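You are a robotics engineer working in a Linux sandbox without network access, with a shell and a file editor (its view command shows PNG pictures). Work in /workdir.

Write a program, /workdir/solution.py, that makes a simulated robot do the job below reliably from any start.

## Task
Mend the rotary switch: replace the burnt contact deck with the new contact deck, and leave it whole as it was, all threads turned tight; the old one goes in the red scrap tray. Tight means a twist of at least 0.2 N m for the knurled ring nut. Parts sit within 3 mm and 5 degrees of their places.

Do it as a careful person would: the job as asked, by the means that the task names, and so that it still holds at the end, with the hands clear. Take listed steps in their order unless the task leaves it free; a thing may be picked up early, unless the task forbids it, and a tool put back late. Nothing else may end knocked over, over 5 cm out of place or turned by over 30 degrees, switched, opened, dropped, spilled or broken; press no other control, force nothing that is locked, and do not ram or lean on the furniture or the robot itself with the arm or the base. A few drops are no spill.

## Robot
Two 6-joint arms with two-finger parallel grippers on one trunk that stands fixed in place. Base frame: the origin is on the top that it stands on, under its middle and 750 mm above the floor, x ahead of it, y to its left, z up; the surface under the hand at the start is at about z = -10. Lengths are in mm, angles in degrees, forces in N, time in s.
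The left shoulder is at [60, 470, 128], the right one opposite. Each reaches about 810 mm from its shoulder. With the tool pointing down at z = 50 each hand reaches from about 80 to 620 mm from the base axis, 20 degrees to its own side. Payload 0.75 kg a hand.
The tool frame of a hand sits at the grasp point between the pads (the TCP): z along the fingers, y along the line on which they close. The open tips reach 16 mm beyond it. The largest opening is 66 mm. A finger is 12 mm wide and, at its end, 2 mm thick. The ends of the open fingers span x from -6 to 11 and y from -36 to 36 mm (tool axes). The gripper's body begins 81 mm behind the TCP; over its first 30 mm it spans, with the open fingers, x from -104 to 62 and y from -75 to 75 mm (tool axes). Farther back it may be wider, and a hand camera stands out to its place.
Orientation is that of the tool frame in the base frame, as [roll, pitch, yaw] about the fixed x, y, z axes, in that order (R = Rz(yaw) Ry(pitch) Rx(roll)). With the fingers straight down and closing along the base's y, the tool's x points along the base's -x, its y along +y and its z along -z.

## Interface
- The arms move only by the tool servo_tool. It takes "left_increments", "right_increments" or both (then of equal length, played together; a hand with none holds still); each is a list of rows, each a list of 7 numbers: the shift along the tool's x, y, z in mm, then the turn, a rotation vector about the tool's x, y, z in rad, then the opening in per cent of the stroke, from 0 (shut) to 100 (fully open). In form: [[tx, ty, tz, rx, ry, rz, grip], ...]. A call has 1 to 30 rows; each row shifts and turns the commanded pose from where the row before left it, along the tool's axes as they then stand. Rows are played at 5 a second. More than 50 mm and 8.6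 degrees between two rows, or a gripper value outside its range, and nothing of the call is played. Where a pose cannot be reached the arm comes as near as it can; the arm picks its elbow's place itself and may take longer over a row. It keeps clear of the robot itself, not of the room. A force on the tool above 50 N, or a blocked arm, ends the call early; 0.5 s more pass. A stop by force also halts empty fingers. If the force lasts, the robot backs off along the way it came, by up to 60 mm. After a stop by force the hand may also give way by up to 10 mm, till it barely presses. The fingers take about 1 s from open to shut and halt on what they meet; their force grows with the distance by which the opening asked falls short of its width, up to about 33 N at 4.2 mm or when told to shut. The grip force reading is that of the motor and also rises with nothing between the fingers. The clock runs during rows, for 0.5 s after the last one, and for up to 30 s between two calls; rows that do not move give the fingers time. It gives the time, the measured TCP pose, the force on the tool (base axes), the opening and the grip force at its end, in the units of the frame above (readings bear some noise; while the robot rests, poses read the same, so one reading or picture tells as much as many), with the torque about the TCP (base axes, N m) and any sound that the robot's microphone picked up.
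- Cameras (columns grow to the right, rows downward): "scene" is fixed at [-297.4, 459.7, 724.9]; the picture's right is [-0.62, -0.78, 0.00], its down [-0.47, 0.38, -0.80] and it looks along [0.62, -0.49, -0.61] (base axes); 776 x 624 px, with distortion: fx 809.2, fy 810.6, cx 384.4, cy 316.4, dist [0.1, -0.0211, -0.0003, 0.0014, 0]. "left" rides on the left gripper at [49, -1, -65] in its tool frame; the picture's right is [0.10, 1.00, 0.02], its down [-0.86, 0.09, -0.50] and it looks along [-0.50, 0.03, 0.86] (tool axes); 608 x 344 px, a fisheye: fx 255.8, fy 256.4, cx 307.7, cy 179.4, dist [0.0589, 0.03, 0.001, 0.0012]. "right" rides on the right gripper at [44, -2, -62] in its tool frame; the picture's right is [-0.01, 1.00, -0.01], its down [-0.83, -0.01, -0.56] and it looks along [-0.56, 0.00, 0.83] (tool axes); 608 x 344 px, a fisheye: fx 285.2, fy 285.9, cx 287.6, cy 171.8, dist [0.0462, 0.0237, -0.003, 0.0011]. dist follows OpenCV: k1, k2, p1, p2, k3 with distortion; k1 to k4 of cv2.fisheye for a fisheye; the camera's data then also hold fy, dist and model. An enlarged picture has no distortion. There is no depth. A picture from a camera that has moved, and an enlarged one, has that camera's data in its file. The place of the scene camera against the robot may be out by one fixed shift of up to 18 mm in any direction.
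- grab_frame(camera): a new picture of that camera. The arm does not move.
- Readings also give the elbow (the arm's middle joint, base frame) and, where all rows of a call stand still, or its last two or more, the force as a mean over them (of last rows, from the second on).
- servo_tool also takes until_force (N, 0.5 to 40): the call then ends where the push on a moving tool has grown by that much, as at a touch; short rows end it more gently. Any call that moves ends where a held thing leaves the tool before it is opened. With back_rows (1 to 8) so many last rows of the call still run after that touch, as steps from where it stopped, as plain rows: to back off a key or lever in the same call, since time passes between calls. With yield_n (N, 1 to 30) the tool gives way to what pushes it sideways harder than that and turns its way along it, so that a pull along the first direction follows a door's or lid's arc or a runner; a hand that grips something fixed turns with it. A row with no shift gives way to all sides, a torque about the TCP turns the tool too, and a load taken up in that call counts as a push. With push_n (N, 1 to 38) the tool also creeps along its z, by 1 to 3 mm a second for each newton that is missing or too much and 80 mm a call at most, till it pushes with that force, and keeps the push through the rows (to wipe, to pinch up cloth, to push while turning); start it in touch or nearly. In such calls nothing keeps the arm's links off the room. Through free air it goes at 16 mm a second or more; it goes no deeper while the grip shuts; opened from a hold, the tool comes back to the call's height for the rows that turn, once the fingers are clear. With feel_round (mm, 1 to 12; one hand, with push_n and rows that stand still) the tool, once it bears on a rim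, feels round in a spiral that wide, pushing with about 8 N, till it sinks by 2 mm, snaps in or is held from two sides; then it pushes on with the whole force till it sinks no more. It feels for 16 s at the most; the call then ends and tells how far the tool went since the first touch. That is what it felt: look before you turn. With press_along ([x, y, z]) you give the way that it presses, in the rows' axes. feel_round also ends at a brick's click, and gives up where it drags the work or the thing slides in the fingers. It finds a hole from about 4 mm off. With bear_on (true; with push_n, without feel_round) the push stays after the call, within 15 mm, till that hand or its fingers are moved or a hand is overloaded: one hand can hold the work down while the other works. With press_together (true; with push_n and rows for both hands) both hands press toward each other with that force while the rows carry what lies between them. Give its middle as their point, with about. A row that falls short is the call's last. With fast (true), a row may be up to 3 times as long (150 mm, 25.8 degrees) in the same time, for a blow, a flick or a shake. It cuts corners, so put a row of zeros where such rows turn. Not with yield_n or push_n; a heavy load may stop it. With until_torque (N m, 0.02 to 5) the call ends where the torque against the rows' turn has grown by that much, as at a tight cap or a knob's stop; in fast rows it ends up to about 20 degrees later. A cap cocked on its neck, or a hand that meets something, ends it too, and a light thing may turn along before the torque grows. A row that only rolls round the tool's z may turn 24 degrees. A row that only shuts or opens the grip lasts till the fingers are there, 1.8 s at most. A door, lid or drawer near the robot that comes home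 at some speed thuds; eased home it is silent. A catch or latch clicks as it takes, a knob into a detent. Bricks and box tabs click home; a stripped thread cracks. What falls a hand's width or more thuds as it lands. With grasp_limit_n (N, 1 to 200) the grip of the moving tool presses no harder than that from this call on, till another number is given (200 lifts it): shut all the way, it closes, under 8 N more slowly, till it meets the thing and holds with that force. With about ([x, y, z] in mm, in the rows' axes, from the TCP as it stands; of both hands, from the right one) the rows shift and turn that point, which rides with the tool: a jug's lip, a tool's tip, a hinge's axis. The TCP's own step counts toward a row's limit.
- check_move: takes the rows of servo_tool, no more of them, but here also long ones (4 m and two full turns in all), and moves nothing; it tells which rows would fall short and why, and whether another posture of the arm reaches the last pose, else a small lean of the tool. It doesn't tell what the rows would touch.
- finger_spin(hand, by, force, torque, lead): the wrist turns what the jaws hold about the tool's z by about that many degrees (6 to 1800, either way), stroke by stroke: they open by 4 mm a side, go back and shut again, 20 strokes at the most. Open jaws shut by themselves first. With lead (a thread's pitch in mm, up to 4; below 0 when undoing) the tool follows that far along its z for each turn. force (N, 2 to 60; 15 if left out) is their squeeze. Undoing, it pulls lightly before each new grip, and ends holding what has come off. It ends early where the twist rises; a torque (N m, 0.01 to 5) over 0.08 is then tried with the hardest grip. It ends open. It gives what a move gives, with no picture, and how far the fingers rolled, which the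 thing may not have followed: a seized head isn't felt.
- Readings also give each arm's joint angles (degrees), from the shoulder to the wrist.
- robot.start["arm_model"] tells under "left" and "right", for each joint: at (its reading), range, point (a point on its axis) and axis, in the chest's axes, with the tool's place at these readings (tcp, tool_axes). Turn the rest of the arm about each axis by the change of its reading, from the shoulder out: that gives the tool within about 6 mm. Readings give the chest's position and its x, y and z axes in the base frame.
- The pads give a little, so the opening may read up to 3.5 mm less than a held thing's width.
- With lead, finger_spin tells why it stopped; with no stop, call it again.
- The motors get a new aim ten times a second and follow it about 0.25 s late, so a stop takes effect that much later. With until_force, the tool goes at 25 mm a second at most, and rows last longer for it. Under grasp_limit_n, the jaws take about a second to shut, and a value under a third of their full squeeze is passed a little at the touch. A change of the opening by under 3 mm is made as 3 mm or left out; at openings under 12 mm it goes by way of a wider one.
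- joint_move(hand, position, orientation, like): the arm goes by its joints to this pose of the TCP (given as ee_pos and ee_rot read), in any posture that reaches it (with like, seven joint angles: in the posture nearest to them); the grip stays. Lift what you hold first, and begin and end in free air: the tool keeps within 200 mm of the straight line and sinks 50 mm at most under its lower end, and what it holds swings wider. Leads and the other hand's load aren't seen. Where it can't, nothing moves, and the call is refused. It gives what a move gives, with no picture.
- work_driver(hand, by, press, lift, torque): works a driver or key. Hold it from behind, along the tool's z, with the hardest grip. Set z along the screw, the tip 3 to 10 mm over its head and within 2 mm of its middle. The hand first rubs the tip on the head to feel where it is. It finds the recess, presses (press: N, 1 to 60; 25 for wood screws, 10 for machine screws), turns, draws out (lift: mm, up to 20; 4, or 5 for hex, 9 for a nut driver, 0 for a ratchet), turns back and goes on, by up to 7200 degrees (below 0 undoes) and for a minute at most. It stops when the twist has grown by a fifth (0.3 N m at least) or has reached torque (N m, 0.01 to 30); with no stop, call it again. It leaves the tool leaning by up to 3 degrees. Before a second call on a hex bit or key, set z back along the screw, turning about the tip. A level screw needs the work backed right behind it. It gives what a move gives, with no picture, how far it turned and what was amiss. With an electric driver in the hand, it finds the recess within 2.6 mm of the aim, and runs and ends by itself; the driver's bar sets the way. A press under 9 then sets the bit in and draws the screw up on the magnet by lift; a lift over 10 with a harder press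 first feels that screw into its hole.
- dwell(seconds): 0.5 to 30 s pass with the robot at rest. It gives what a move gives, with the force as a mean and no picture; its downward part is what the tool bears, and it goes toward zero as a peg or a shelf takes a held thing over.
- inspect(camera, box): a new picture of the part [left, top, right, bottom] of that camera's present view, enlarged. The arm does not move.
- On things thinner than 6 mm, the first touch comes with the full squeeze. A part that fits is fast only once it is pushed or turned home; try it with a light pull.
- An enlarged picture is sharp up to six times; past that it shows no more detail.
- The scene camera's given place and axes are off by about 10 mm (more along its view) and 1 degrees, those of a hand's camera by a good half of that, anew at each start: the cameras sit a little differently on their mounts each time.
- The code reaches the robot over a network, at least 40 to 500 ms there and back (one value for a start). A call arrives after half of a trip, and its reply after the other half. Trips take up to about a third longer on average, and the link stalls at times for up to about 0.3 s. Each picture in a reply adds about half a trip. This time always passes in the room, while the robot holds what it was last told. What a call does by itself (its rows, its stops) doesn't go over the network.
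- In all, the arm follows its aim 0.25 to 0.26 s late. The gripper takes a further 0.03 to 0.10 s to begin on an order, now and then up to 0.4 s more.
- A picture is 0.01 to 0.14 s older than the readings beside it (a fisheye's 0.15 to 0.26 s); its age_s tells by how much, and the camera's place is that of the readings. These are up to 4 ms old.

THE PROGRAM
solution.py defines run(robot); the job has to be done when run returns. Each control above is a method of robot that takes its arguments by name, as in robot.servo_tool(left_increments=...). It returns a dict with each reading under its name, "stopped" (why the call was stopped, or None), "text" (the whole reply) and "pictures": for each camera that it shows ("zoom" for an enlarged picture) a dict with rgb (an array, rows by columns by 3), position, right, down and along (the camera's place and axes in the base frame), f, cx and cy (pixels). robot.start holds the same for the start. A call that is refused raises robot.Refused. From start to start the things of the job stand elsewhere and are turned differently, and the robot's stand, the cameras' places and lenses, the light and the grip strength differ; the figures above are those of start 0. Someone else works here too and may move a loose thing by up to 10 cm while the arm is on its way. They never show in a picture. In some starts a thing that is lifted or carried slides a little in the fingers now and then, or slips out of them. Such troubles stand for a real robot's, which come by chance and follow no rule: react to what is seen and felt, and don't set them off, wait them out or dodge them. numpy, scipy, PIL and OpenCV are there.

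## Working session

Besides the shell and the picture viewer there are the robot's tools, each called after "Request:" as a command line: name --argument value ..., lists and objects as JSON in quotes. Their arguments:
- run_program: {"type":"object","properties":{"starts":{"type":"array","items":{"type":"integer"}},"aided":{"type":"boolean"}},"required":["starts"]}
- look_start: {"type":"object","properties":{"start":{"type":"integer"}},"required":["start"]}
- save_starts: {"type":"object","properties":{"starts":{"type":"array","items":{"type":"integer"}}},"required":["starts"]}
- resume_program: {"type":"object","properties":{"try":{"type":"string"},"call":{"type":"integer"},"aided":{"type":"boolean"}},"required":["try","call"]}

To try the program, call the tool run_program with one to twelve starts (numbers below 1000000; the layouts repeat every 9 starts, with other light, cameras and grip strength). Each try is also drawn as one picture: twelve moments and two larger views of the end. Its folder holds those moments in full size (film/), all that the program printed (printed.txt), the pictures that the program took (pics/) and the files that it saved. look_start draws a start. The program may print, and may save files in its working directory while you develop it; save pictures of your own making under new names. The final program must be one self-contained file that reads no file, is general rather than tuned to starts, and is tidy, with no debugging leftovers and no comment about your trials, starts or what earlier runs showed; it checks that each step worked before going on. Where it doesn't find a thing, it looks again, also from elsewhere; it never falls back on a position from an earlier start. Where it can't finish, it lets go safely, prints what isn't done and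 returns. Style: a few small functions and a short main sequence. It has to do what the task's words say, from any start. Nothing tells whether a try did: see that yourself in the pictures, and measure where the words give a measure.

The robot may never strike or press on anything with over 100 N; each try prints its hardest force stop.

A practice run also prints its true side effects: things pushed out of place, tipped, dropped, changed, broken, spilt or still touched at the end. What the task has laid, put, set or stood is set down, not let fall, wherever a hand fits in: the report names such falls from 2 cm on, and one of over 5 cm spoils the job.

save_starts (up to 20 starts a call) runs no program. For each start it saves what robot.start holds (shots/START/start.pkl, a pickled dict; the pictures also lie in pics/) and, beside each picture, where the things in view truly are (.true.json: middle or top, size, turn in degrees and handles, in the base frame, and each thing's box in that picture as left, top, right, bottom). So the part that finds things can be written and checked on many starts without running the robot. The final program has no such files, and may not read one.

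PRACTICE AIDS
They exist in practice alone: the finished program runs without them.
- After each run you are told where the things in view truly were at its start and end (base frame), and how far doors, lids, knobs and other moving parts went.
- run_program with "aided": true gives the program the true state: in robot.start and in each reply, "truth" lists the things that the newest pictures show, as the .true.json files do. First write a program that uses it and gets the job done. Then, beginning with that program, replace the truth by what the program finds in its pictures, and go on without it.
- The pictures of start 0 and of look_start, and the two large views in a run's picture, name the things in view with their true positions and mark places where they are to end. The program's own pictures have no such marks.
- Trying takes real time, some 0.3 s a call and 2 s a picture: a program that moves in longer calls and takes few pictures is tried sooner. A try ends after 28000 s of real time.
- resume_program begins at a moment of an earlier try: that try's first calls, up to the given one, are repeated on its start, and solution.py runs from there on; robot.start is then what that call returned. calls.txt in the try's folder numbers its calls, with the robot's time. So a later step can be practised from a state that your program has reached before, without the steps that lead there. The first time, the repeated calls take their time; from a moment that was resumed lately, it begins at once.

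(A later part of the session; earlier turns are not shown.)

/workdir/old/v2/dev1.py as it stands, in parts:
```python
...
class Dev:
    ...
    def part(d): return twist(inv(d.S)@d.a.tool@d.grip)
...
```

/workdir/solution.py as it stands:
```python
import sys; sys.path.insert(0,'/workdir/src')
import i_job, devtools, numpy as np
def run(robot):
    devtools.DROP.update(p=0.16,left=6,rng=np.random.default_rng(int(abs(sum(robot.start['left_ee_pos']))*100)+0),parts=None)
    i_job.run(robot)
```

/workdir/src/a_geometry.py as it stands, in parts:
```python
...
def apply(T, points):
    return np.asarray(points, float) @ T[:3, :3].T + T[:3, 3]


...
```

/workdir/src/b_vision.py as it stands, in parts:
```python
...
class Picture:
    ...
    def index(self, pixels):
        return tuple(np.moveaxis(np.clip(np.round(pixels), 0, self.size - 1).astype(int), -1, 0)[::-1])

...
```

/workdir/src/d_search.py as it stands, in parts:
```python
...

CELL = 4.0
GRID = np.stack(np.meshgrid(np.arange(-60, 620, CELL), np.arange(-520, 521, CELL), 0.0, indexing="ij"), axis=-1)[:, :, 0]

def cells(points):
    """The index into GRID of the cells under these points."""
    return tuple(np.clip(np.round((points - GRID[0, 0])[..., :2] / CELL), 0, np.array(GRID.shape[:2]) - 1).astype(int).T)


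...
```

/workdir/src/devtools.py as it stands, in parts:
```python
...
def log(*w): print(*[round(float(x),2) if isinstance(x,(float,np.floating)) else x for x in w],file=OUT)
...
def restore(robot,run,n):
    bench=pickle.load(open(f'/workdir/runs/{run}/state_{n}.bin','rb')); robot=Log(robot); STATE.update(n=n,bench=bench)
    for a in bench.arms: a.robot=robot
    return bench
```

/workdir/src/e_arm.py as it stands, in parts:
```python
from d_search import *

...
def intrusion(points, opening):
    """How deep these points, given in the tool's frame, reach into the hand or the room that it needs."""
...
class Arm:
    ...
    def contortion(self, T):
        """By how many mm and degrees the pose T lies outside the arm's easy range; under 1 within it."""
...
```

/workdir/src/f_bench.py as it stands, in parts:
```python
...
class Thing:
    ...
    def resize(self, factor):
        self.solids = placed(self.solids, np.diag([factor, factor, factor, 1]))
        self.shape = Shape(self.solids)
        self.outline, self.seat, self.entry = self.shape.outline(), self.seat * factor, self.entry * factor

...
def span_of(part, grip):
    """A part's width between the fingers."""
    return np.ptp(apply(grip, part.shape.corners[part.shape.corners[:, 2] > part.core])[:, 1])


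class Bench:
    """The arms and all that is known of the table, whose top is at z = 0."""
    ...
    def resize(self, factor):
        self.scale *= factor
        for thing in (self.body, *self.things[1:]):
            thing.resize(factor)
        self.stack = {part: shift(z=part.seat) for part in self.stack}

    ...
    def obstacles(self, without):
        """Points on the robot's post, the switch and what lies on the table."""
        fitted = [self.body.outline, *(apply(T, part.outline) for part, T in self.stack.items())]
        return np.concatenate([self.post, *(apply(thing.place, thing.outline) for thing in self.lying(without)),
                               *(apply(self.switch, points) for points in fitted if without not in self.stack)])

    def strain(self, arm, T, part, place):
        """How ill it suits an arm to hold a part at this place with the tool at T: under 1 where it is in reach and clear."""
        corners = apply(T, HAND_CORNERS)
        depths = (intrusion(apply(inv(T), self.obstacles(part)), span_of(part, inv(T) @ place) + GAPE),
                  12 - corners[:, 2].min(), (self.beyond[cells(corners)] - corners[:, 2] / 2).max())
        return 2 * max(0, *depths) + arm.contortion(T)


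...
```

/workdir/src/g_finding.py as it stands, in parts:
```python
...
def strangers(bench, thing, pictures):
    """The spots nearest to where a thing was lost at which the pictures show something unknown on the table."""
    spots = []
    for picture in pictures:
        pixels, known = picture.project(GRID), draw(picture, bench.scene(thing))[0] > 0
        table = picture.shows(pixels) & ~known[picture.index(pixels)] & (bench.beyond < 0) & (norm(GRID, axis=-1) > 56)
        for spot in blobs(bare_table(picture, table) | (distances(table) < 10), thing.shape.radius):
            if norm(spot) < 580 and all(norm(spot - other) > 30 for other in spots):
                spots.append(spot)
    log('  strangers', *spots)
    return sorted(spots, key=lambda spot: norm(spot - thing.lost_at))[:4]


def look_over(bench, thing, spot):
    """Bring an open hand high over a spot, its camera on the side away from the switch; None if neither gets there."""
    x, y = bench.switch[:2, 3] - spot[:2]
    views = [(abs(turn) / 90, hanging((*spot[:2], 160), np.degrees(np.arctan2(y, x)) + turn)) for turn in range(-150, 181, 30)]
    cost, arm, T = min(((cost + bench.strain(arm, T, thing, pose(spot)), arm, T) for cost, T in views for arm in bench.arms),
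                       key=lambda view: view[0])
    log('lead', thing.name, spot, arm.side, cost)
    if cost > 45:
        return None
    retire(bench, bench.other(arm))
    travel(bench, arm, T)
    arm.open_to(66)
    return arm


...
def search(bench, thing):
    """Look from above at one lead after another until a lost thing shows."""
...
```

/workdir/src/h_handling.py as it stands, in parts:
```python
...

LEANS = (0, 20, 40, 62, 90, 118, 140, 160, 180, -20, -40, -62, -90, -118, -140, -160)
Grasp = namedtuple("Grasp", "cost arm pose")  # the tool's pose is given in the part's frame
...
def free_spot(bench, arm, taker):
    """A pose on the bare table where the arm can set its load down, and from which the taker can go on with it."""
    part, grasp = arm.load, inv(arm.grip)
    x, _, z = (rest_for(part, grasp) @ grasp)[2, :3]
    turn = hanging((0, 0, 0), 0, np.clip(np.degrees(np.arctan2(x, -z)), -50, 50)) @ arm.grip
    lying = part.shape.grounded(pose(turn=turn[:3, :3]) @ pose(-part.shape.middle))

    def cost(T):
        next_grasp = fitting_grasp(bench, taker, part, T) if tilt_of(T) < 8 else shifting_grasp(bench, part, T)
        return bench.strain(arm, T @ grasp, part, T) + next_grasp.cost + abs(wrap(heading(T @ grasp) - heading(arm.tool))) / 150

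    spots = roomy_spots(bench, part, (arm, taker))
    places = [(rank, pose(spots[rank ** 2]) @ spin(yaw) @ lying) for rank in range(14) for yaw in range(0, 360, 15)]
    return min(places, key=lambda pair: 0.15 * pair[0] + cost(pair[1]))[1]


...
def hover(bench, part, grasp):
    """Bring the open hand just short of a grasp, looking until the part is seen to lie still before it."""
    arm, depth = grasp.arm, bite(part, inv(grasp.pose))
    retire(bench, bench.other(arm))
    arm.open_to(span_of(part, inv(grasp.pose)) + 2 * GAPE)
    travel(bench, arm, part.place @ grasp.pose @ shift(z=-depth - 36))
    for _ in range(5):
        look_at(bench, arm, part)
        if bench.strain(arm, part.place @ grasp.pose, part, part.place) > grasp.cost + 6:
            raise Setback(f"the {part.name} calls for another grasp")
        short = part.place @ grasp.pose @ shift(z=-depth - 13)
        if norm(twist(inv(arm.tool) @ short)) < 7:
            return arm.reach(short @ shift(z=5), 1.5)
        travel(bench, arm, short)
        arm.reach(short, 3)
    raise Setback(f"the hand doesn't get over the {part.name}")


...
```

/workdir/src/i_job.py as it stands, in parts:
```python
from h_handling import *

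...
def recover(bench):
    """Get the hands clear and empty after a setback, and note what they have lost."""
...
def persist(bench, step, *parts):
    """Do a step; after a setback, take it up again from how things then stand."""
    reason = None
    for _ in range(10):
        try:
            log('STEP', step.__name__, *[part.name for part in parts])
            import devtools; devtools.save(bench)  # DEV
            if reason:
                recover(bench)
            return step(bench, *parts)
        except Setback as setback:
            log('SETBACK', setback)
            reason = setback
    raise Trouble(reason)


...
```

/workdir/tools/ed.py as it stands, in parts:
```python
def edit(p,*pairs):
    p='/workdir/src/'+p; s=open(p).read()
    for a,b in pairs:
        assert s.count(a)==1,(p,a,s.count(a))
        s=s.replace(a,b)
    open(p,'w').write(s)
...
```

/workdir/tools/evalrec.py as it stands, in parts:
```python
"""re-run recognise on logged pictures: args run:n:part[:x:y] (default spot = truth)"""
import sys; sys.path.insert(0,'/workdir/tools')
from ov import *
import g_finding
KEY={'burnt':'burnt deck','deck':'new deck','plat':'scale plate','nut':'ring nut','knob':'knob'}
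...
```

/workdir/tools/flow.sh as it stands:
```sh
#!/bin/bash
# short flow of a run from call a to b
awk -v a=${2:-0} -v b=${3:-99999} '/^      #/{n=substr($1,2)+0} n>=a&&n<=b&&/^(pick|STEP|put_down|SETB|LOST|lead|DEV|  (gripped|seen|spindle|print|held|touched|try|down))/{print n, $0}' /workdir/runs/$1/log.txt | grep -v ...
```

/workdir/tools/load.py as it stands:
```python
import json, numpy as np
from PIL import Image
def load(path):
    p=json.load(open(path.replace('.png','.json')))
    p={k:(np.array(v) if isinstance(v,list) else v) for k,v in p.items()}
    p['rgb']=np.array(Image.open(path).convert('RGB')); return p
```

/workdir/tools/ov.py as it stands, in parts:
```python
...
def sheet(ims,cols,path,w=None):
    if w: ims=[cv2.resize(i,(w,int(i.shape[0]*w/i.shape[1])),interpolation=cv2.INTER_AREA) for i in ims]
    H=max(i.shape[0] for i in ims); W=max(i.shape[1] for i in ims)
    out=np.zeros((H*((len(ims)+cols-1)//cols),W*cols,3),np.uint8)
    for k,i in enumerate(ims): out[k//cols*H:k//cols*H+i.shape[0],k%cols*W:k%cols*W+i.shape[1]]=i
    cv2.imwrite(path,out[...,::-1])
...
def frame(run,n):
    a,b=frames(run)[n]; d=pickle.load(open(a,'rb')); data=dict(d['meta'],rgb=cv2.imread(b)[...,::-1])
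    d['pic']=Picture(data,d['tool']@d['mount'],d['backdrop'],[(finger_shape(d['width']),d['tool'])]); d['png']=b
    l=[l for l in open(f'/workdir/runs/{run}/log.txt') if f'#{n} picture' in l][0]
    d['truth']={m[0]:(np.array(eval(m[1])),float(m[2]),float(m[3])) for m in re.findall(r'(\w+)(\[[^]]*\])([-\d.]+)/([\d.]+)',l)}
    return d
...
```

View /tmp/a.png

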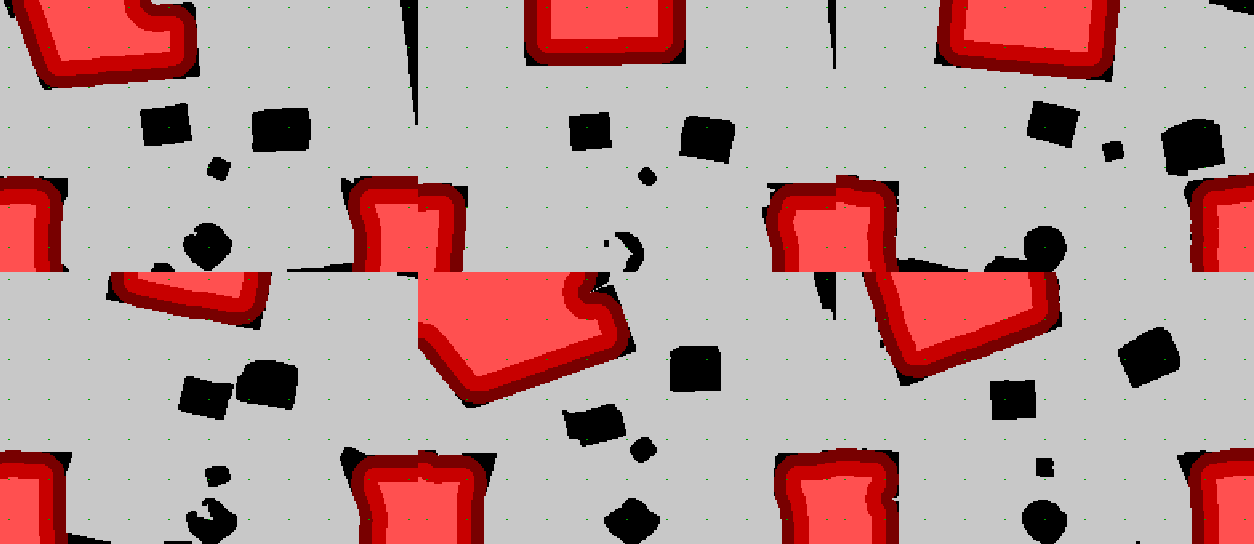

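```bash
cd /workdir && cat tools/ed.py && cat > /tmp/e.py <<'E'
import sys; sys.path.insert(0,'/workdir/tools')
from ed import *
edit('f_bench',('''        corners = apply(T, HAND_CORNERS)
        depths = (intrusion(apply(inv(T), self.obstacles(part)), span_of(part, inv(T) @ place) + GAPE),
                  12 - corners[:, 2].min(), (self.beyond[cells(corners)] - corners[:, 2] / 2).max())
        return 2 * max(0, *depths) + arm.contortion(T)
''','''        corners, underside = apply(T, HAND_CORNERS), apply(place, part.outline)[:, 2].min()
        depth = max(intrusion(apply(inv(T), self.obstacles(part)), span_of(part, inv(T) @ place) + GAPE),
                    (self.beyond[cells(corners)] - corners[:, 2] / 2).max(),
                    underside - corners[:, 2].min(), corners[:, 0].max() - FAR)
        return np.interp(depth, (-10, 0, 500), (0, 0.4, 1000)) + arm.contortion(T)
'''),('under 1 where it is in reach and clear','1 at most where it is in reach and clear'))
edit('f_bench',('corners, underside =','corners, floor ='),('underside - corners','floor - corners'))
edit('d_search',('CELL = 4.0\n','FAR = 580.0  # how far ahead the hands may go\nCELL = 4.0\n'))
edit('g_finding',('if norm(spot) < 580 and all(','if spot[0] > 0 and norm(spot) < FAR and all('),('if cost > 45:','if cost > 30:'))
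edit('h_handling',('LEANS = (0, 20, 40, 62, 90, 118, 140, 160, 180, -20, -40, -62, -90, -118, -140, -160)','LEANS = (0, 20, 45, 62, 90, 118, 135, 160, 180, -20, -45, -62, -90, -118, -135, -160)'),
 ('< 56:','< 52:'),('-50, 50)) @ arm.grip','-45, 45)) @ arm.grip'),('grasp.cost + 6:','grasp.cost + 8:'))
edit('devtools',('''    for a in bench.arms: a.robot=robot
    return bench''','''    for a in bench.arms: a.robot=robot
    import f_bench
    class R: start=pickle.load(open('/workdir/shots/0/start.pkl','rb'))
    fresh=f_bench.Bench(R); fresh.resize(bench.scale/fresh.scale)
    for old,new in zip([bench.body,*bench.things],[fresh.body,*fresh.things]):
        old.__dict__.update({k:v for k,v in new.__dict__.items() if k not in('place','lost_at')})
    return bench'''))
E
python /tmp/e.py; tools/flow.sh 032_start47 420 430; tools/flow.sh 032_start46 215 310; tools/flow.sh 032_start46 595 660
```

```text
def edit(p,*pairs):
    p='/workdir/src/'+p; s=open(p).read()
    for a,b in pairs:
        assert s.count(a)==1,(p,a,s.count(a))
        s=s.replace(a,b)
    open(p,'w').write(s)
def redef(p,name,text):
    import re
    p='/workdir/src/'+p; s=open(p).read()
    m=re.search(r'^( *)(def|class) '+name+r'\b.*\n(?:(?:\1 +.*)?\n)*',s,re.M); assert m,name
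    tail=m.group(0)[len(m.group(0).rstrip('\n')):]
    open(p,'w').write(s[:m.start()]+(text.strip('\n')+tail if text.strip() else '')+s[m.end():])
420 DEV drop burnt deck 12 14
421 SETBACK the burnt deck has slipped from the fingers
421 STEP scrap burnt deck
424 LOST burnt deck [270.15 -353.3 168.3 18.0 -178.9 -1.2]
427 lead burnt deck [270.15 -353.3 0. ] right 9.97
215 held ring nut 0.91 moved [1.1 0.6 -2.8 -0.1 0.4 0. ] in tool [0.0 0.0 18.7] w 24.7
215 put_down left ring nut [168.01 140. 0.0 0.0 -0.0 -90. ] 0.08
216 DEV drop ring nut 2 6
217 SETBACK the ring nut has slipped from the fingers
217 STEP take_off ring nut
217 LOST ring nut [170.2 139.43 146.5 -90.0 -155.7 -1.2]
223 lead ring nut [170.2 139.43 0. ] left 0.24
229 seen ring nut 0.47 [98.4 -30.8 0.5 -0.0 -0.0 90. ]
229 seen more (0,) 0.65 [243.2 91.9 13.7] 89.56
229 pick right ring nut 90.0 118.0 7.32 [243.2 91.9 13.7 -70.2 66.8 -67.3]
237 seen ring nut 0.55 [-30.4 0.3 7.7 -0.0 -8.1 0.0]
237 seen more (0,) 0.57 [249.4 122.7 13.5] 89.58
237 seen more (20, 45) 0.59 [249.4 122.7 13.5] 89.58
242 seen ring nut 0.56 [-1.4 2.8 1.1 0.0 -2.0 0.0]
242 seen more (0,) 0.59 [250.5 124.4 10.4] 89.14
242 seen more (20, 45) 0.61 [250.5 124.4 10.4] 89.14
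242 SETBACK the ring nut calls for another grasp
242 STEP take_off ring nut
248 pick left ring nut -90.0 118.0 11.27 [250.5 124.4 10.4 -67.7 69.8 -70.6]
256 seen ring nut 0.36 [-3.0 -0.1 -10.1 -2.7 2.4 -89.9]
256 seen more (0,) 0.38 [240.5 134.1 10.3] 90.78
256 seen more (20, 45) 0.43 [246.0 131.6 11.5] 109.63
256 SETBACK the ring nut is not where it was
256 STEP take_off ring nut
270 spindle ring nut 0.2 [-0.19 0.2 25.8 -0.0 -0.0 -0.0]
270 spindle ring nut 0.2 [-0.19 0.2 25.8 -0.0 -0.0 -0.0]
270 lead ring nut [291.86 86.2 0. ] left 0.29
274 seen ring nut 0.38 [20.8 -4.1 -0.4 -0.0 0.0 -90.2]
274 seen more (0,) 0.58 [326.2 39.5 13.4] 90.47
274 seen more (20, 45) 0.63 [311.7 88.1 16.3] 136.58
301 lead ring nut [116. 28. 0.] right 0.33
306 seen ring nut 0.76 [7.6 0.1 -4.5 0.0 0.1 90. ]
306 STEP take_off scale plate
306 pick left scale plate -0.0 0.0 0.19 [291.8 86.2 62.9 0. 0. -84.2]
598 spindle scale plate 0.77 [0.0 -0.0 0.2 0.4 0.0 -0.4]
598 print 0.07 2016
598 STEP screw_on ring nut
602 pick left ring nut 180.0 0.0 0.2 [123.63 28.1 -4.5 0.0 0.1 90. ]
608 seen ring nut 0.77 [-1.0 6.8 1.2 0.0 -0.1 0.2]
608 SETBACK the ring nut calls for another grasp
608 STEP screw_on ring nut
620 pick left ring nut 150.0 0.0 0.35 [116.7 27.0 -3.2 0.2 0.0 90.2]
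626 seen ring nut 0.77 [1.1 0.8 0.1 0.4 -0.2 -90.4]
630 seen ring nut 0.76 [-1.3 -0.6 0.0 0.2 -0.7 -0.4]
640 gripped 26.5 26.66 [-0.1 0.4 4.3 0.1 0.3 -0.0]
640 DEV drop ring nut 3 4
641 SETBACK the ring nut has slipped from the fingers
641 STEP screw_on ring nut
641 LOST ring nut [115.06 24.7 35.9 -155.1 -89.0 0.1]
647 lead ring nut [115.06 24.7 0. ] right 0.32
655 seen ring nut 0.75 [6.9 3.8 -4.1 0.0 0.1 90.2]Traceback (most recent call last):
  File "/tmp/e.py", line 3, in <module>
    edit('f_bench',('''        corners = apply(T, HAND_CORNERS)
    ~~~~^^^^^^^^^^^^^^^^^^^^^^^^^^^^^^^^^^^^^^^^^^^^^^^^^^^^^^^
            depths = (intrusion(apply(inv(T), self.obstacles(part)), span_of(part, inv(T) @ place) + GAPE),
            ^^^^^^^^^^^^^^^^^^^^^^^^^^^^^^^^^^^^^^^^^^^^^^^^^^^^^^^^^^^^^^^^^^^^^^^^^^^^^^^^^^^^^^^^^^^^^^^
    ...<6 lines>...
            return np.interp(depth, (-10, 0, 500), (0, 0.4, 1000)) + arm.contortion(T)
            ^^^^^^^^^^^^^^^^^^^^^^^^^^^^^^^^^^^^^^^^^^^^^^^^^^^^^^^^^^^^^^^^^^^^^^^^^^
    '''),('under 1 where it is in reach and clear','1 at most where it is in reach and clear'))
    ^^^^^^^^^^^^^^^^^^^^^^^^^^^^^^^^^^^^^^^^^^^^^^^^^^^^^^^^^^^^^^^^^^^^^^^^^^^^^^^^^^^^^^^^^^^
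  File "/workdir/tools/ed.py", line 2, in edit
    p='/workdir/src/'+p; s=open(p).read()
                           ~~~~^^^
FileNotFoundError: [Errno 2] No such file or directory: '/workdir/src/f_bench'
```

```bash
cd /workdir && sed -i "s#p='/workdir/src/'+p;#p='/workdir/src/'+p.replace('.py','')+'.py';#" tools/ed.py && python /tmp/e.py && cat > tools/dev_resume.py <<'E'
"""solution.py stub for resume_program: finds the state_N.bin whose call has robot.start's time, and goes on from that STEP."""
import sys,glob,re; sys.path.insert(0,'/workdir/src')
import devtools
from i_job import *
def run(robot):
    t=robot.start['time']; found=None
    for f in sorted(glob.glob('/workdir/runs/*/state_*.bin')):
        d,n=f.split('/')[-2],int(f.split('_')[-1][:-4])
        try: lines=[l for l in open(f'/workdir/runs/{d}/calls.txt') if re.match(rf'\s*{n}\D',l)]
        except FileNotFoundError: continue
        if lines and re.search(rf'\b{t:.1f}\b',lines[0][:40]): found=found or (d,n)
    d,n=found; print('resuming',d,n)
    bench=devtools.restore(robot,d,n)
    last=0; step=None
    for l in open(f'/workdir/runs/{d}/log.txt'):
        if l.startswith('      #'): last=int(l.split()[0][1:])
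        if last>n: break
        if l.startswith('STEP'): step=l.strip()[5:]
    steps = [(take_off, bench.knob), (take_off, bench.nut), (take_off, bench.plate), (scrap, bench.burnt),
             (put_on, bench.deck), (put_on, bench.plate), (screw_on, bench.nut), (put_on, bench.knob)]
    i=[f'{s.__name__} {p.name}' for s,p in steps].index(step)
    exec(open('/workdir/tools/resume_body.py').read())
E
cat > tools/resume_body.py <<'E'
recover(bench)
persist(bench,*steps[i])
persist(bench,stand_down)
E
head -5 runs/032_start46/calls.txt | cut -c1-200; grep -E "^ *598" runs/032_start46/calls.txt | cut -c1-200; cp tools/dev_resume.py solution.py
```

```text
1 2.1 s servo_tool
2 3.2 s servo_tool
3 4.5 s dwell
4 4.7 s grab_frame
5 6.1 s servo_tool
598 864.6 s inspect
```

Request:
resume_program --try "032_start46" --call 598 --aided true

```text
start 46: the program crashed; ended at 1723 s after 358 calls; force stops 0; side effects: none; picture: runs/033_start46/film.png
truly, at the start (base frame, mm): new contact deck middle [185.0, -53.0, 2.0], turned -48.0 degrees; scale plate middle [296.0, 90.0, 61.0], turned -84.0 degrees; knurled ring nut middle [296.0, 90.0, 72.0], turned -5.0 degrees; pointer knob middle [297.0, 90.0, 90.0], turned -84.0 degrees; burnt contact deck middle [296.0, 90.0, 50.0], turned -84.0 degrees; red scrap tray top [277.0, -198.0, -2.0], turned -100.0 degrees; red scrap tray middle [277.0, -198.0, 6.0], turned -100.0 degrees; switch leaflet middle [552.0, 61.0, 122.0], turned -89.0 degrees
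truly, at the end (base frame, mm): new contact deck middle [296.0, 89.0, 50.0], turned -85.0 degrees; scale plate middle [296.0, 90.0, 61.0], turned -84.0 degrees; knurled ring nut middle [162.0, 151.0, 7.0], turned 149.0 degrees; pointer knob middle [289.0, 229.0, 7.0], turned -136.0 degrees; burnt contact deck middle [276.0, -200.0, 5.0], turned 170.0 degrees; red scrap tray top [277.0, -198.0, -2.0], turned -100.0 degrees; red scrap tray middle [277.0, -198.0, 6.0], turned -100.0 degrees; switch leaflet middle [563.0, 61.0, 122.0], turned -86.0 degrees
resuming 032_start46 598
Traceback (most recent call last):
  File "solution.py", line 22, in run
    exec(open('/workdir/tools/resume_body.py').read())
    ~~~~^^^^^^^^^^^^^^^^^^^^^^^^^^^^^^^^^^^^^^^^^^^^^^
  File "<string>", line 2, in <module>
  File "/workdir/src/i_job.py", line 216, in persist
    raise Trouble(reason)
a_geometry.Trouble: the ring nut calls for another grasp
```

Request:
resume_program --try "032_start49" --call 719 --aided true

```text
start 49: the program crashed; ended at 1357 s after 284 calls; force stops 0; side effects: wr knob is still touched; picture: runs/034_start49/film.png
truly, at the start (base frame, mm): new contact deck middle [176.0, -25.0, 2.0], turned -53.0 degrees; scale plate middle [240.0, 93.0, 66.0], turned -76.0 degrees; knurled ring nut middle [240.0, 93.0, 77.0], turned 163.0 degrees; pointer knob middle [240.0, 94.0, 97.0], turned -76.0 degrees; burnt contact deck middle [240.0, 93.0, 54.0], turned -76.0 degrees; red scrap tray top [369.0, -160.0, -2.0], turned -91.0 degrees; switch leaflet middle [440.0, 226.0, 132.0], turned -71.0 degrees; red scrap tray middle [369.0, -160.0, 5.0], turned -91.0 degrees
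truly, at the end (base frame, mm): new contact deck middle [239.0, 94.0, 54.0], turned -77.0 degrees; scale plate middle [239.0, 94.0, 66.0], turned -76.0 degrees; knurled ring nut middle [240.0, 93.0, 76.0], turned -62.0 degrees; pointer knob middle [295.0, 123.0, 13.0], turned -83.0 degrees; burnt contact deck middle [365.0, -171.0, 6.0], turned 177.0 degrees; red scrap tray top [369.0, -160.0, -2.0], turned -91.0 degrees; switch leaflet middle [440.0, 226.0, 132.0], turned -71.0 degrees; red scrap tray middle [369.0, -160.0, 5.0], turned -91.0 degrees
resuming 032_start49 719
Traceback (most recent call last):
  File "solution.py", line 22, in run
    exec(open('/workdir/tools/resume_body.py').read())
    ~~~~^^^^^^^^^^^^^^^^^^^^^^^^^^^^^^^^^^^^^^^^^^^^^^
  File "<string>", line 2, in <module>
  File "/workdir/src/i_job.py", line 216, in persist
    raise Trouble(reason)
a_geometry.Trouble: the fingers missed the knob
```

```bash
cd /workdir && tools/flow.sh 033_start46 598 2000 'STEP' | head -100
```

```text
608 pick left ring nut -120.0 0.0 0.42 [123.6 28.1 -4.5 0.0 0.1 90. ]
614 seen ring nut 0.73 [-0.2 6.1 1.4 -0.0 -0.1 -0.7]
614 seen more (0,) 0.77 [117.5 27.7 10.2] 178.96
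614 SETBACK the ring nut calls for another grasp
620 pick right ring nut 30.0 180.0 13.17 [117.5 27.7 10.2 -120.2 133. 1.2]
628 seen ring nut 0.74 [-0.3 -4.6 1.7 0.9 -0.0 89.2]
628 seen more (0,) 0.77 [122.2 27.6 8.5] 179.31
633 seen ring nut 0.74 [0.4 0.2 -0.2 0.2 -0.3 90.3]
633 seen more (0,) 0.74 [121.9 27.2 8.7] 178.96
649 gripped 26.4 26.66 [-1.1 0.2 -2.1 0.2 -0.0 0.0]
652 held ring nut 0.81 moved [0.1 -0.0 0.5 0.3 -0.5 -0. ] in tool [0.8 -0.0 6.0] w 26.4
652 put_down right ring nut [216. 32. 10.5 142.8 -109.57 -0.0] 179.98
657 held ring nut 0.78 moved [-0.7 -0.3 0.6 -0.1 0.4 -0. ] in tool [0.0 -0.0 6.7] w 26.0
673 touched at [-3.56 -3.6 2.4 0.4 -0.6 -0.0]
675 pick left ring nut -120.0 135.0 9.28 [218.6 36.3 8.0 -142.3 109.0 0.4]
683 seen ring nut 0.79 [-2.8 2.0 3.6 0.2 0.1 0.2]
683 seen more (0,) 0.81 [215.9 38.6 4.4] 179.22
688 seen ring nut 0.82 [-0.3 0.6 0.5 0.2 0.0 -179.6]
688 seen more (0,) 0.82 [215.2 38.8 3.9] 179.09
702 gripped 26.7 26.66 [-1.0 1.1 0.6 0.1 -0.4 0.1]
705 held ring nut 0.91 moved [0.4 0.7 1.2 0.2 -0.0 0. ] in tool [5.3 -0.0 11.0] w 26.5
705 put_down left ring nut [170.62 156.5 13.3 78.2 -45.0 0.0] 90.26
710 held ring nut 0.7 moved [-0.09 -0.1 0.1 0.0 -0.0 0.0] in tool [5.3 -0.0 11.2] w 26.5
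725 touched at [4.36 -2.7 3.3 -0.5 0.1 0.9]
727 pick right ring nut 60.0 62.0 3.28 [173.3 151.0 13.2 77.3 -45.5 0.6]
735 seen ring nut -0.46 [-43.1 29.0 -25.1 0.8 -1.5 -89.9]
735 seen more (0,) -0.29 [135.1 185.2 10.3] 180.0
735 seen more (20, 45) 0.01 [222.1 132.6 16.7] 130.88
735 SETBACK the ring nut is not where it was
741 lead ring nut [173.37 151.0 0. ] left 0.21
749 lead ring nut [152. 148. 0.] left 0.25
755 seen ring nut 0.26 [11.2 4.0 0.0 -0. 0. -90.1]
755 seen more (0,) 0.28 [163.2 152.0 0.0] 0.0
755 seen more (20, 45) 0.47 [158.9 149.1 17.0] 102.77
755 lead ring nut [256. 460. 0.] left 54.15
755 lead ring nut [452. -124. 0.] right 2.83
763 seen ring nut 0.31 [10.3 5.5 -0.0 0.0 -0.0 -90.7]
763 seen more (0,) 0.58 [457.1 -112.2 13.7] 91.31
763 seen more (20, 45) 0.44 [457.1 -112.2 13.7] 91.31
763 pick right ring nut 90.0 45.0 3.2 [457.14 -112.2 13.7 69.6 -71.1 -69.4]
768 seen ring nut 0.4 [18.19 -3.0 -56.3 0.0 7.1 -0.0]
768 seen more (0,) 0.51 [497.2 -129.2 9.2] 177.54
768 seen more (20, 45) 0.57 [478.3 -127.5 16.2] 172.85
768 SETBACK the ring nut calls for another grasp
774 pick right ring nut 90.0 135.0 8.81 [478.3 -127.5 16.2 123.4 -122.0 -5.1]
780 seen ring nut 0.47 [-0.8 6.1 -0.7 0.5 0.8 90.8]
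780 seen more (0,) 0.47 [472.3 -126.6 17.7] 172.37
780 seen more (20, 45) 0.61 [463.7 -121.6 20.2] 159.46
790 seen ring nut 0.47 [3.6 5.2 -1.4 -1.3 1.5 -90.2]
790 seen more (0,) 0.41 [459.3 -125.3 23.2] 159.64
790 seen more (20, 45) 0.58 [455.2 -121.3 24.1] 149.46
794 seen ring nut 0.48 [3.7 -14.0 2.4 -5.4 -0.5 -179.7]
794 seen more (0,) 0.4 [466.11 -124.8 14.9] 149.05
794 seen more (20, 45) 0.57 [455.0 -120.9 25.6] 141.99
797 seen ring nut 0.48 [3.8 -12.0 1.3 -3.4 2.5 -88.6]
797 seen more (0,) 0.37 [463.6 -124.6 17.1] 141.39
797 seen more (20, 45) 0.57 [457.1 -120.0 24.8] 134.3
805 seen ring nut 0.22 [-48.2 -7.4 -6.3 -1.3 0.5 179.8]
805 seen more (0,) 0.35 [454.8 -132.2 20.5] 88.15
805 seen more (20, 45) 0.6 [466.62 -121.0 25.2] 128.53
805 SETBACK the ring nut calls for another grasp
811 pick right ring nut 90.0 118.0 7.59 [466.6 -121.0 25.2 98.1 -95.7 -47.9]
815 seen ring nut 0.25 [11.1 4.3 2.5 1.6 2.2 90.4 ]
815 seen more (0,) 0.02 [462.0 -132.3 26.7] 128.16
815 seen more (20, 45) 0.6 [473.25 -123.7 22.6] 137.84
820 seen ring nut 0.38 [9.6 6.9 8.7 -2.8 -0.7 -88.4]
820 seen more (0,) 0.4 [462.48 -133.6 20.7] 135.56
820 seen more (20, 45) 0.58 [470.5 -123.6 23.8] 146.5
823 seen ring nut 0.39 [1.6 0.1 0.4 7.1 -5.5 -88.4]
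823 seen more (0,) 0.46 [484.5 -128.2 18.3] 179.01
823 seen more (20, 45) 0.59 [466.1 -124.4 26.6] 153.71
826 seen ring nut 0.43 [-8.3 4. 1.5 -0.1 1.9 0.2]
826 seen more (0,) 0.5 [481.95 -128.9 20.3] 176.36
826 seen more (20, 45) 0.58 [467.1 -124.4 25.2] 161.35
829 seen ring nut 0.44 [0.7 -1.7 1.5 -0.9 -0.2 -89.2]
829 seen more (0,) 0.6 [483.2 -121.57 18.9] 172.55
829 seen more (20, 45) 0.56 [483.2 -121.5 18.9] 172.55
829 SETBACK the ring nut is not where it was
835 lead ring nut [467.15 -124.4 0. ] right 14.01
841 lead ring nut [472. -140. 0.] right 7.85
846 seen ring nut 0.36 [7. 23.0 -0. -0.0 0.0 -0.1]
846 seen more (0,) 0.56 [471.5 -116.8 13.5] 90.5
846 seen more (20, 45) 0.51 [471.5 -116.8 13.5] 90.5
846 pick right ring nut 90.0 62.0 3.2 [471.53 -116.8 13.5 69.7 -69.4 -68.8]
851 seen ring nut -0.32 [62.9 -0.4 -53.0 0. 0. 0. ]
851 seen more (0,) 0.52 [605.1 -95.3 13.6] 91.67
851 seen more (20, 45) 0.6 [479.6 -124.96 17.3] 158.21
851 SETBACK the ring nut calls for another grasp
857 pick right ring nut 90.0 135.0 8.31 [479.6 -124.9 17.3 115.8 -114.3 -21.4 ]
863 seen ring nut 0.49 [3.0 1.5 -1.9 1.4 1.7 90.4 ]
863 seen more (0,) 0.41 [478.9 -128.0 19.8] 157.86
863 seen more (20, 45) 0.61 [474. -123.7 21.6 ] 146.62
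872 seen ring nut 0.48 [3.0 -0.7 -1.9 -0.0 1.8 -0.6]
872 seen more (0,) 0.39 [475.7 -126.8 22.8 ] 146.59
872 seen more (20, 45) 0.58 [473.1 -123.2 23.0] 137.39
876 seen ring nut 0.48 [4.2 -12.7 -1.7 1.9 2.7 90.2]
876 seen more (0,) 0.35 [483.7 -127.3 15.7] 136.78
876 seen more (20, 45) 0.58 [478.1 -123.2 23.4] 130.56
876 SETBACK the ring nut calls for another grasp
882 pick right ring nut 90.0 118.0 7.61 [478.1 -123.2 23.4 98.3 -97.0 -44.4 ]
```

```bash
cd /workdir && tools/flow.sh 034_start49 598 2000 'STEP' | head -50
```

```text
731 spindle knob 0.06 [-0.4 0.0 14.8 -0.0 -0.2 -0.6]
731 spindle knob 0.17 [-0.2 0.0 6.6 -0.0 -0.1 91.8]
731 lead knob [237.84 93.9 0. ] left 0.32
735 lead knob [300. 160. 0.] left 0.4
740 seen knob 0.46 [-13.5 -17.5 0.1 0.1 -0.0 144.9 ]
740 seen more (0,) 0.68 [288.4 146.8 30.3] 178.56
740 seen more (20, 45) 0.78 [288.9 147.6 34.3] 162.23
740 pick left knob -90.0 180.0 13.77 [288.9 147.6 34.3 147.6 -76.1 -17.8]
744 seen knob 0.78 [1.0 0.9 2.9 -2.9 0.2 -0.0]
744 seen more (0,) 0.65 [287.9 145.9 31.6] 159.42
748 seen knob 0.72 [0.2 0.1 -1.1 0.8 -1.4 -1.1]
748 seen more (0,) 0.53 [288.3 145.7 32.8] 159.85
758 gripped 19.2 13.15 [-0.0 0.1 -0.3 0.1 -0.0 0.3 ]
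758 SETBACK the fingers missed the knob
764 pick left knob -90.0 180.0 13.86 [288.3 145.7 32.8 147.0 -74.0 -20.9 ]
770 seen knob 0.73 [3.7 -0.6 0.7 0.9 1.6 11.2]
770 seen more (0,) 0.67 [290.7 142.9 31.5 ] 161.08
774 seen knob 0.69 [-0.0 -0.0 -0.4 0.4 -1.6 -1.4]
774 seen more (0,) 0.58 [290.8 143.1 31.8] 161.3
785 gripped 18.8 13.15 [-0.2 0.2 -0.7 0.2 0.1 -0.2]
785 SETBACK the fingers missed the knob
791 pick left knob -90.0 180.0 13.89 [290.8 143.1 31.8 140.5 -86.5 -17.9]
797 seen knob 0.71 [4.8 0.6 0.6 0.6 1.8 5.4]
797 seen more (0,) 0.59 [292.2 138.4 31.1] 162.04
800 seen knob 0.71 [-0.1 0.0 -0.1 0.4 -0.9 -1.2]
800 seen more (0,) 0.59 [292.2 138.6 31.3] 162.48
812 gripped 18.8 13.15 [-0.3 0.0 -0.1 0.1 -0.0 -0.2]
812 SETBACK the fingers missed the knob
818 pick left knob -90.0 180.0 13.93 [292.2 138.6 31.3 137.5 -91.5 -15.2]
824 seen knob 0.69 [5.6 0.0 0.0 0.3 0.8 7. ]
824 seen more (0,) 0.58 [294.4 133.3 31.2 ] 162.77
827 seen knob 0.69 [-0.2 0.1 0.2 0.4 -1.1 -1.5]
827 seen more (0,) 0.55 [294.1 133.5 31.0] 163.26
838 gripped 18.4 13.15 [1.1 -1. -0.9 0.1 0.0 -0.5]
838 SETBACK the fingers missed the knob
844 pick left knob -90.0 180.0 13.94 [294.1 133.5 31.0 133.4 -98.3 -14.0]
850 seen knob 0.7 [7.79 -0.6 0.2 0.3 1.4 5.0]
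850 seen more (0,) 0.53 [296.9 126.2 30.6] 163.41
853 seen knob 0.67 [-0.3 0.2 -0.0 -0.5 0.3 -0.5]
853 seen more (0,) 0.55 [296.6 126.5 30.8] 162.84
853 seen more (20, 45) 0.69 [296.6 126.5 30.8] 162.84
865 gripped 18.4 13.15 [-0.4 0.8 -0.9 0.0 0.0 -0.0]
865 SETBACK the fingers missed the knob
871 pick left knob -90.0 180.0 13.99 [296.6 126.5 30.8 128.5 -102.3 -11.2]
877 seen knob 0.69 [3.9 -0.4 0.0 0.3 -0.4 4.6]
877 seen more (0,) 0.54 [297.9 122.8 30.9] 163.32
880 seen knob 0.67 [-0.4 0.3 -0.3 0.2 -0.4 -0.6]
880 seen more (0,) 0.55 [297.6 123.3 31.3] 163.68
880 seen more (20, 45) 0.68 [297.6 123.3 31.3] 163.68
892 gripped 18.4 13.15 [0.3 0.6 -1.7 0.2 0.0 0.0]
```

```bash
cd /workdir && cat tools/show.py tools/evalrec.py; python tools/show.py 3 600 033_start46:710,735,755,763,768,846
```

```text
import sys; sys.path.insert(0,'/workdir/tools')
from ov import *
ims=[]
for a in sys.argv[3:]:
    run,ns=a.split(':'); F=frames(run)
    for n in ns.split(','): ims.append(cv2.imread(F[max(k for k in F if k<=int(n))][1])[...,::-1])
sheet(ims,int(sys.argv[1]),'/tmp/a.png',int(sys.argv[2]))
"""re-run recognise on logged pictures: args run:n:part[:x:y] (default spot = truth)"""
import sys; sys.path.insert(0,'/workdir/tools')
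from ov import *
import g_finding
KEY={'burnt':'burnt deck','deck':'new deck','plat':'scale plate','nut':'ring nut','knob':'knob'}
def one(a):
    run,n,p,*xy=a.split(':'); run=run.replace('_','_start'); d=frame(run,int(n)); b=bench_of(d); t=d['truth'][p]; part=b.by[KEY[p]]
    first=re.search(r'plat(\[[^]]*\])',open(f'/workdir/runs/{run}/log.txt').read()); off=b.switch[:2,3]-eval(first[1])[:2]
    spot=np.array(xy,float) if xy else t[0][:2]+off+(8,-8); L=[]; g_finding.log=lambda *w:L.append(w[2]); t0=time.time()
    T=recognise(b,d['pic'],part,shift(*spot),30)
    print(a,'true tilt',t[2],np.round(L,2),None if T is None else (round(tilt_of(T)),apply(T,part.shape.middle)[:2]-t[0][:2]-off),round(time.time()-t0,1))
    return crop(overlay(d['pic'],[(part.shape,T)] if T is not None else [],2),d['pic'],np.r_[spot,5],2,220)
if __name__=='__main__': sheet([one(a) for a in sys.argv[1:]],5,'/tmp/a.png',330)
```

View /tmp/a.png

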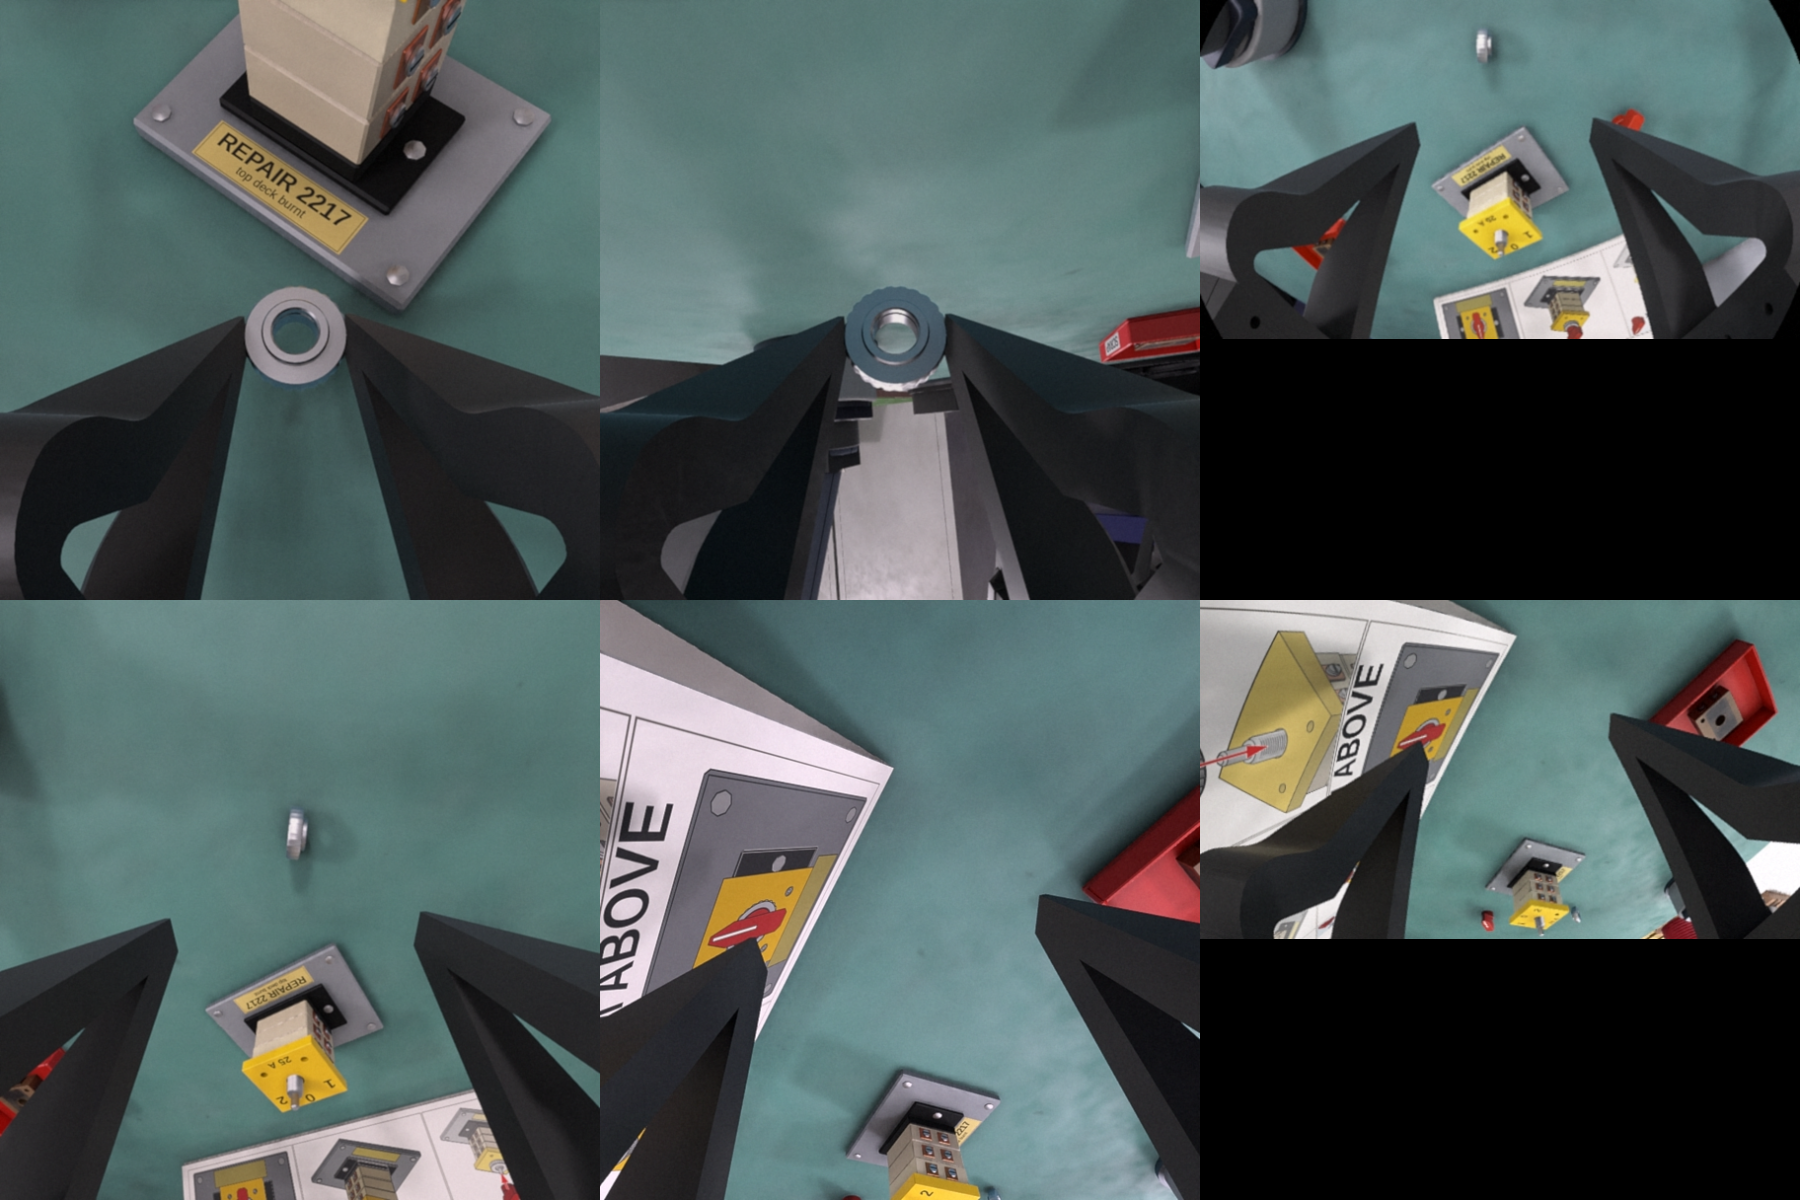

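```bash
cd /workdir && cat tools/ov.py; ls runs/033_start46/*.pkl | head -20 | xargs -n1 basename | tr '\n' ' '; ls runs/033_start46/pics | head -30 | tr '\n' ' '
```

```text
import sys; sys.path[:0]=['/workdir/src','/workdir/tools']
from d_search import *
from load import load
import pickle,glob,time
np.set_printoptions(precision=2,suppress=True,linewidth=200)
def overlay(pic,items,k=1):
    im=cv2.resize(pic.soft.astype(np.uint8),None,fx=k,fy=k,interpolation=cv2.INTER_CUBIC)
    for i,(sh,T) in enumerate(items):
        e,al,px,n,st=visible_edges(pic,sh,T,items[:i],items[i+1:])
        if not len(e): continue
        o,c=seek_steps(pic,px,n,st,3)
        for p,oo,cc in zip(px,o,c):
            cv2.circle(im,tuple(np.round(((p+.5)*k-.5)*16).astype(int).tolist()),14,(0,255,0) if abs(oo)<1.3 and cc>.3 else (255,0,255),-1,shift=4)
    return im
def sheet(ims,cols,path,w=None):
    if w: ims=[cv2.resize(i,(w,int(i.shape[0]*w/i.shape[1])),interpolation=cv2.INTER_AREA) for i in ims]
    H=max(i.shape[0] for i in ims); W=max(i.shape[1] for i in ims)
    out=np.zeros((H*((len(ims)+cols-1)//cols),W*cols,3),np.uint8)
    for k,i in enumerate(ims): out[k//cols*H:k//cols*H+i.shape[0],k%cols*W:k%cols*W+i.shape[1]]=i
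    cv2.imwrite(path,out[...,::-1])
from i_job import *
import re
def frames(run):
    pk=sorted(glob.glob(f'/workdir/runs/{run}/[0-9]*.pkl')); pn=sorted([f for f in glob.glob(f'/workdir/runs/{run}/pics/*.png') if '/000_' not in f and 'scene' not in f],key=lambda f:int(f.split('/')[-1].split('_')[0]))
    return {int(a[-8:-4]):(a,b) for a,b in zip(pk,pn)}
def frame(run,n):
    a,b=frames(run)[n]; d=pickle.load(open(a,'rb')); data=dict(d['meta'],rgb=cv2.imread(b)[...,::-1])
    d['pic']=Picture(data,d['tool']@d['mount'],d['backdrop'],[(finger_shape(d['width']),d['tool'])]); d['png']=b
    l=[l for l in open(f'/workdir/runs/{run}/log.txt') if f'#{n} picture' in l][0]
    d['truth']={m[0]:(np.array(eval(m[1])),float(m[2]),float(m[3])) for m in re.findall(r'(\w+)(\[[^]]*\])([-\d.]+)/([\d.]+)',l)}
    return d
class FakeRobot: start=pickle.load(open('/workdir/shots/0/start.pkl','rb'))
def bench_of(d):
    b=Bench(FakeRobot); b.resize(d['s']); b.switch=d['S']; by={t.name:t for t in b.things}
    b.stack={by[n]:shift(z=by[n].seat) for n in d['stack']}
    for n,P in d['places'].items(): by[n].place=P
    b.by=by; return b
def crop(im,pic,P,k,r):
    c=((pic.project(np.array(P,float))+.5)*k).astype(int); im=np.pad(im,((r,r),(r,r),(0,0))); return im[c[1]:c[1]+2*r,c[0]:c[0]+2*r]
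0608.pkl 0614.pkl 0628.pkl 0633.pkl 0652.pkl 0657.pkl 0683.pkl 0688.pkl 0705.pkl 0710.pkl 0735.pkl 0749.pkl 0755.pkl 0763.pkl 0768.pkl 0780.pkl 0790.pkl 0794.pkl 0797.pkl 0805.pkl 1012_right.json 1012_right.png 1017_zoom.json 1017_zoom.png 1022_zoom.json 1022_zoom.png 652_zoom.json 652_zoom.png 662_zoom.json 662_zoom.png 668_zoom.json 668_zoom.png 683_zoom.json 683_zoom.png 688_zoom.json 688_zoom.png 707_zoom.json 707_zoom.png 713_zoom.json 713_zoom.png 739_zoom.json 739_zoom.png 744_zoom.json 744_zoom.png 762_zoom.json 762_zoom.png 767_zoom.json 767_zoom.png 793_zoom.json 793_zoom.png 
```

```bash
cd /workdir && sed -i 's/for a,b in zip(pk,pn)}/for a,b in zip(pk,pn[-len(pk):])}/' tools/ov.py && cat > /tmp/c.py <<'E'
import sys; sys.path.insert(0,'/workdir/tools')
from ov import *
ims=[]
for n in (683,688,735,755):
    d=frame('033_start46',n); print(n,d['truth'].get('nut'))
    ims.append(cv2.imread(d['png'])[...,::-1])
d=frame('033_start46',755); im=cv2.imread(d['png'])[...,::-1]; ims.append(cv2.resize(im[180:300,240:360],(608,608),interpolation=cv2.INTER_CUBIC))
sheet(ims,5,'/tmp/a.png',380)
E
python /tmp/c.py
```

```text
683 None
688 None
735 (array([162., 151.,   7.]), 149.0, 90.0)
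755 (array([162., 151.,   7.]), 149.0, 90.0)
```

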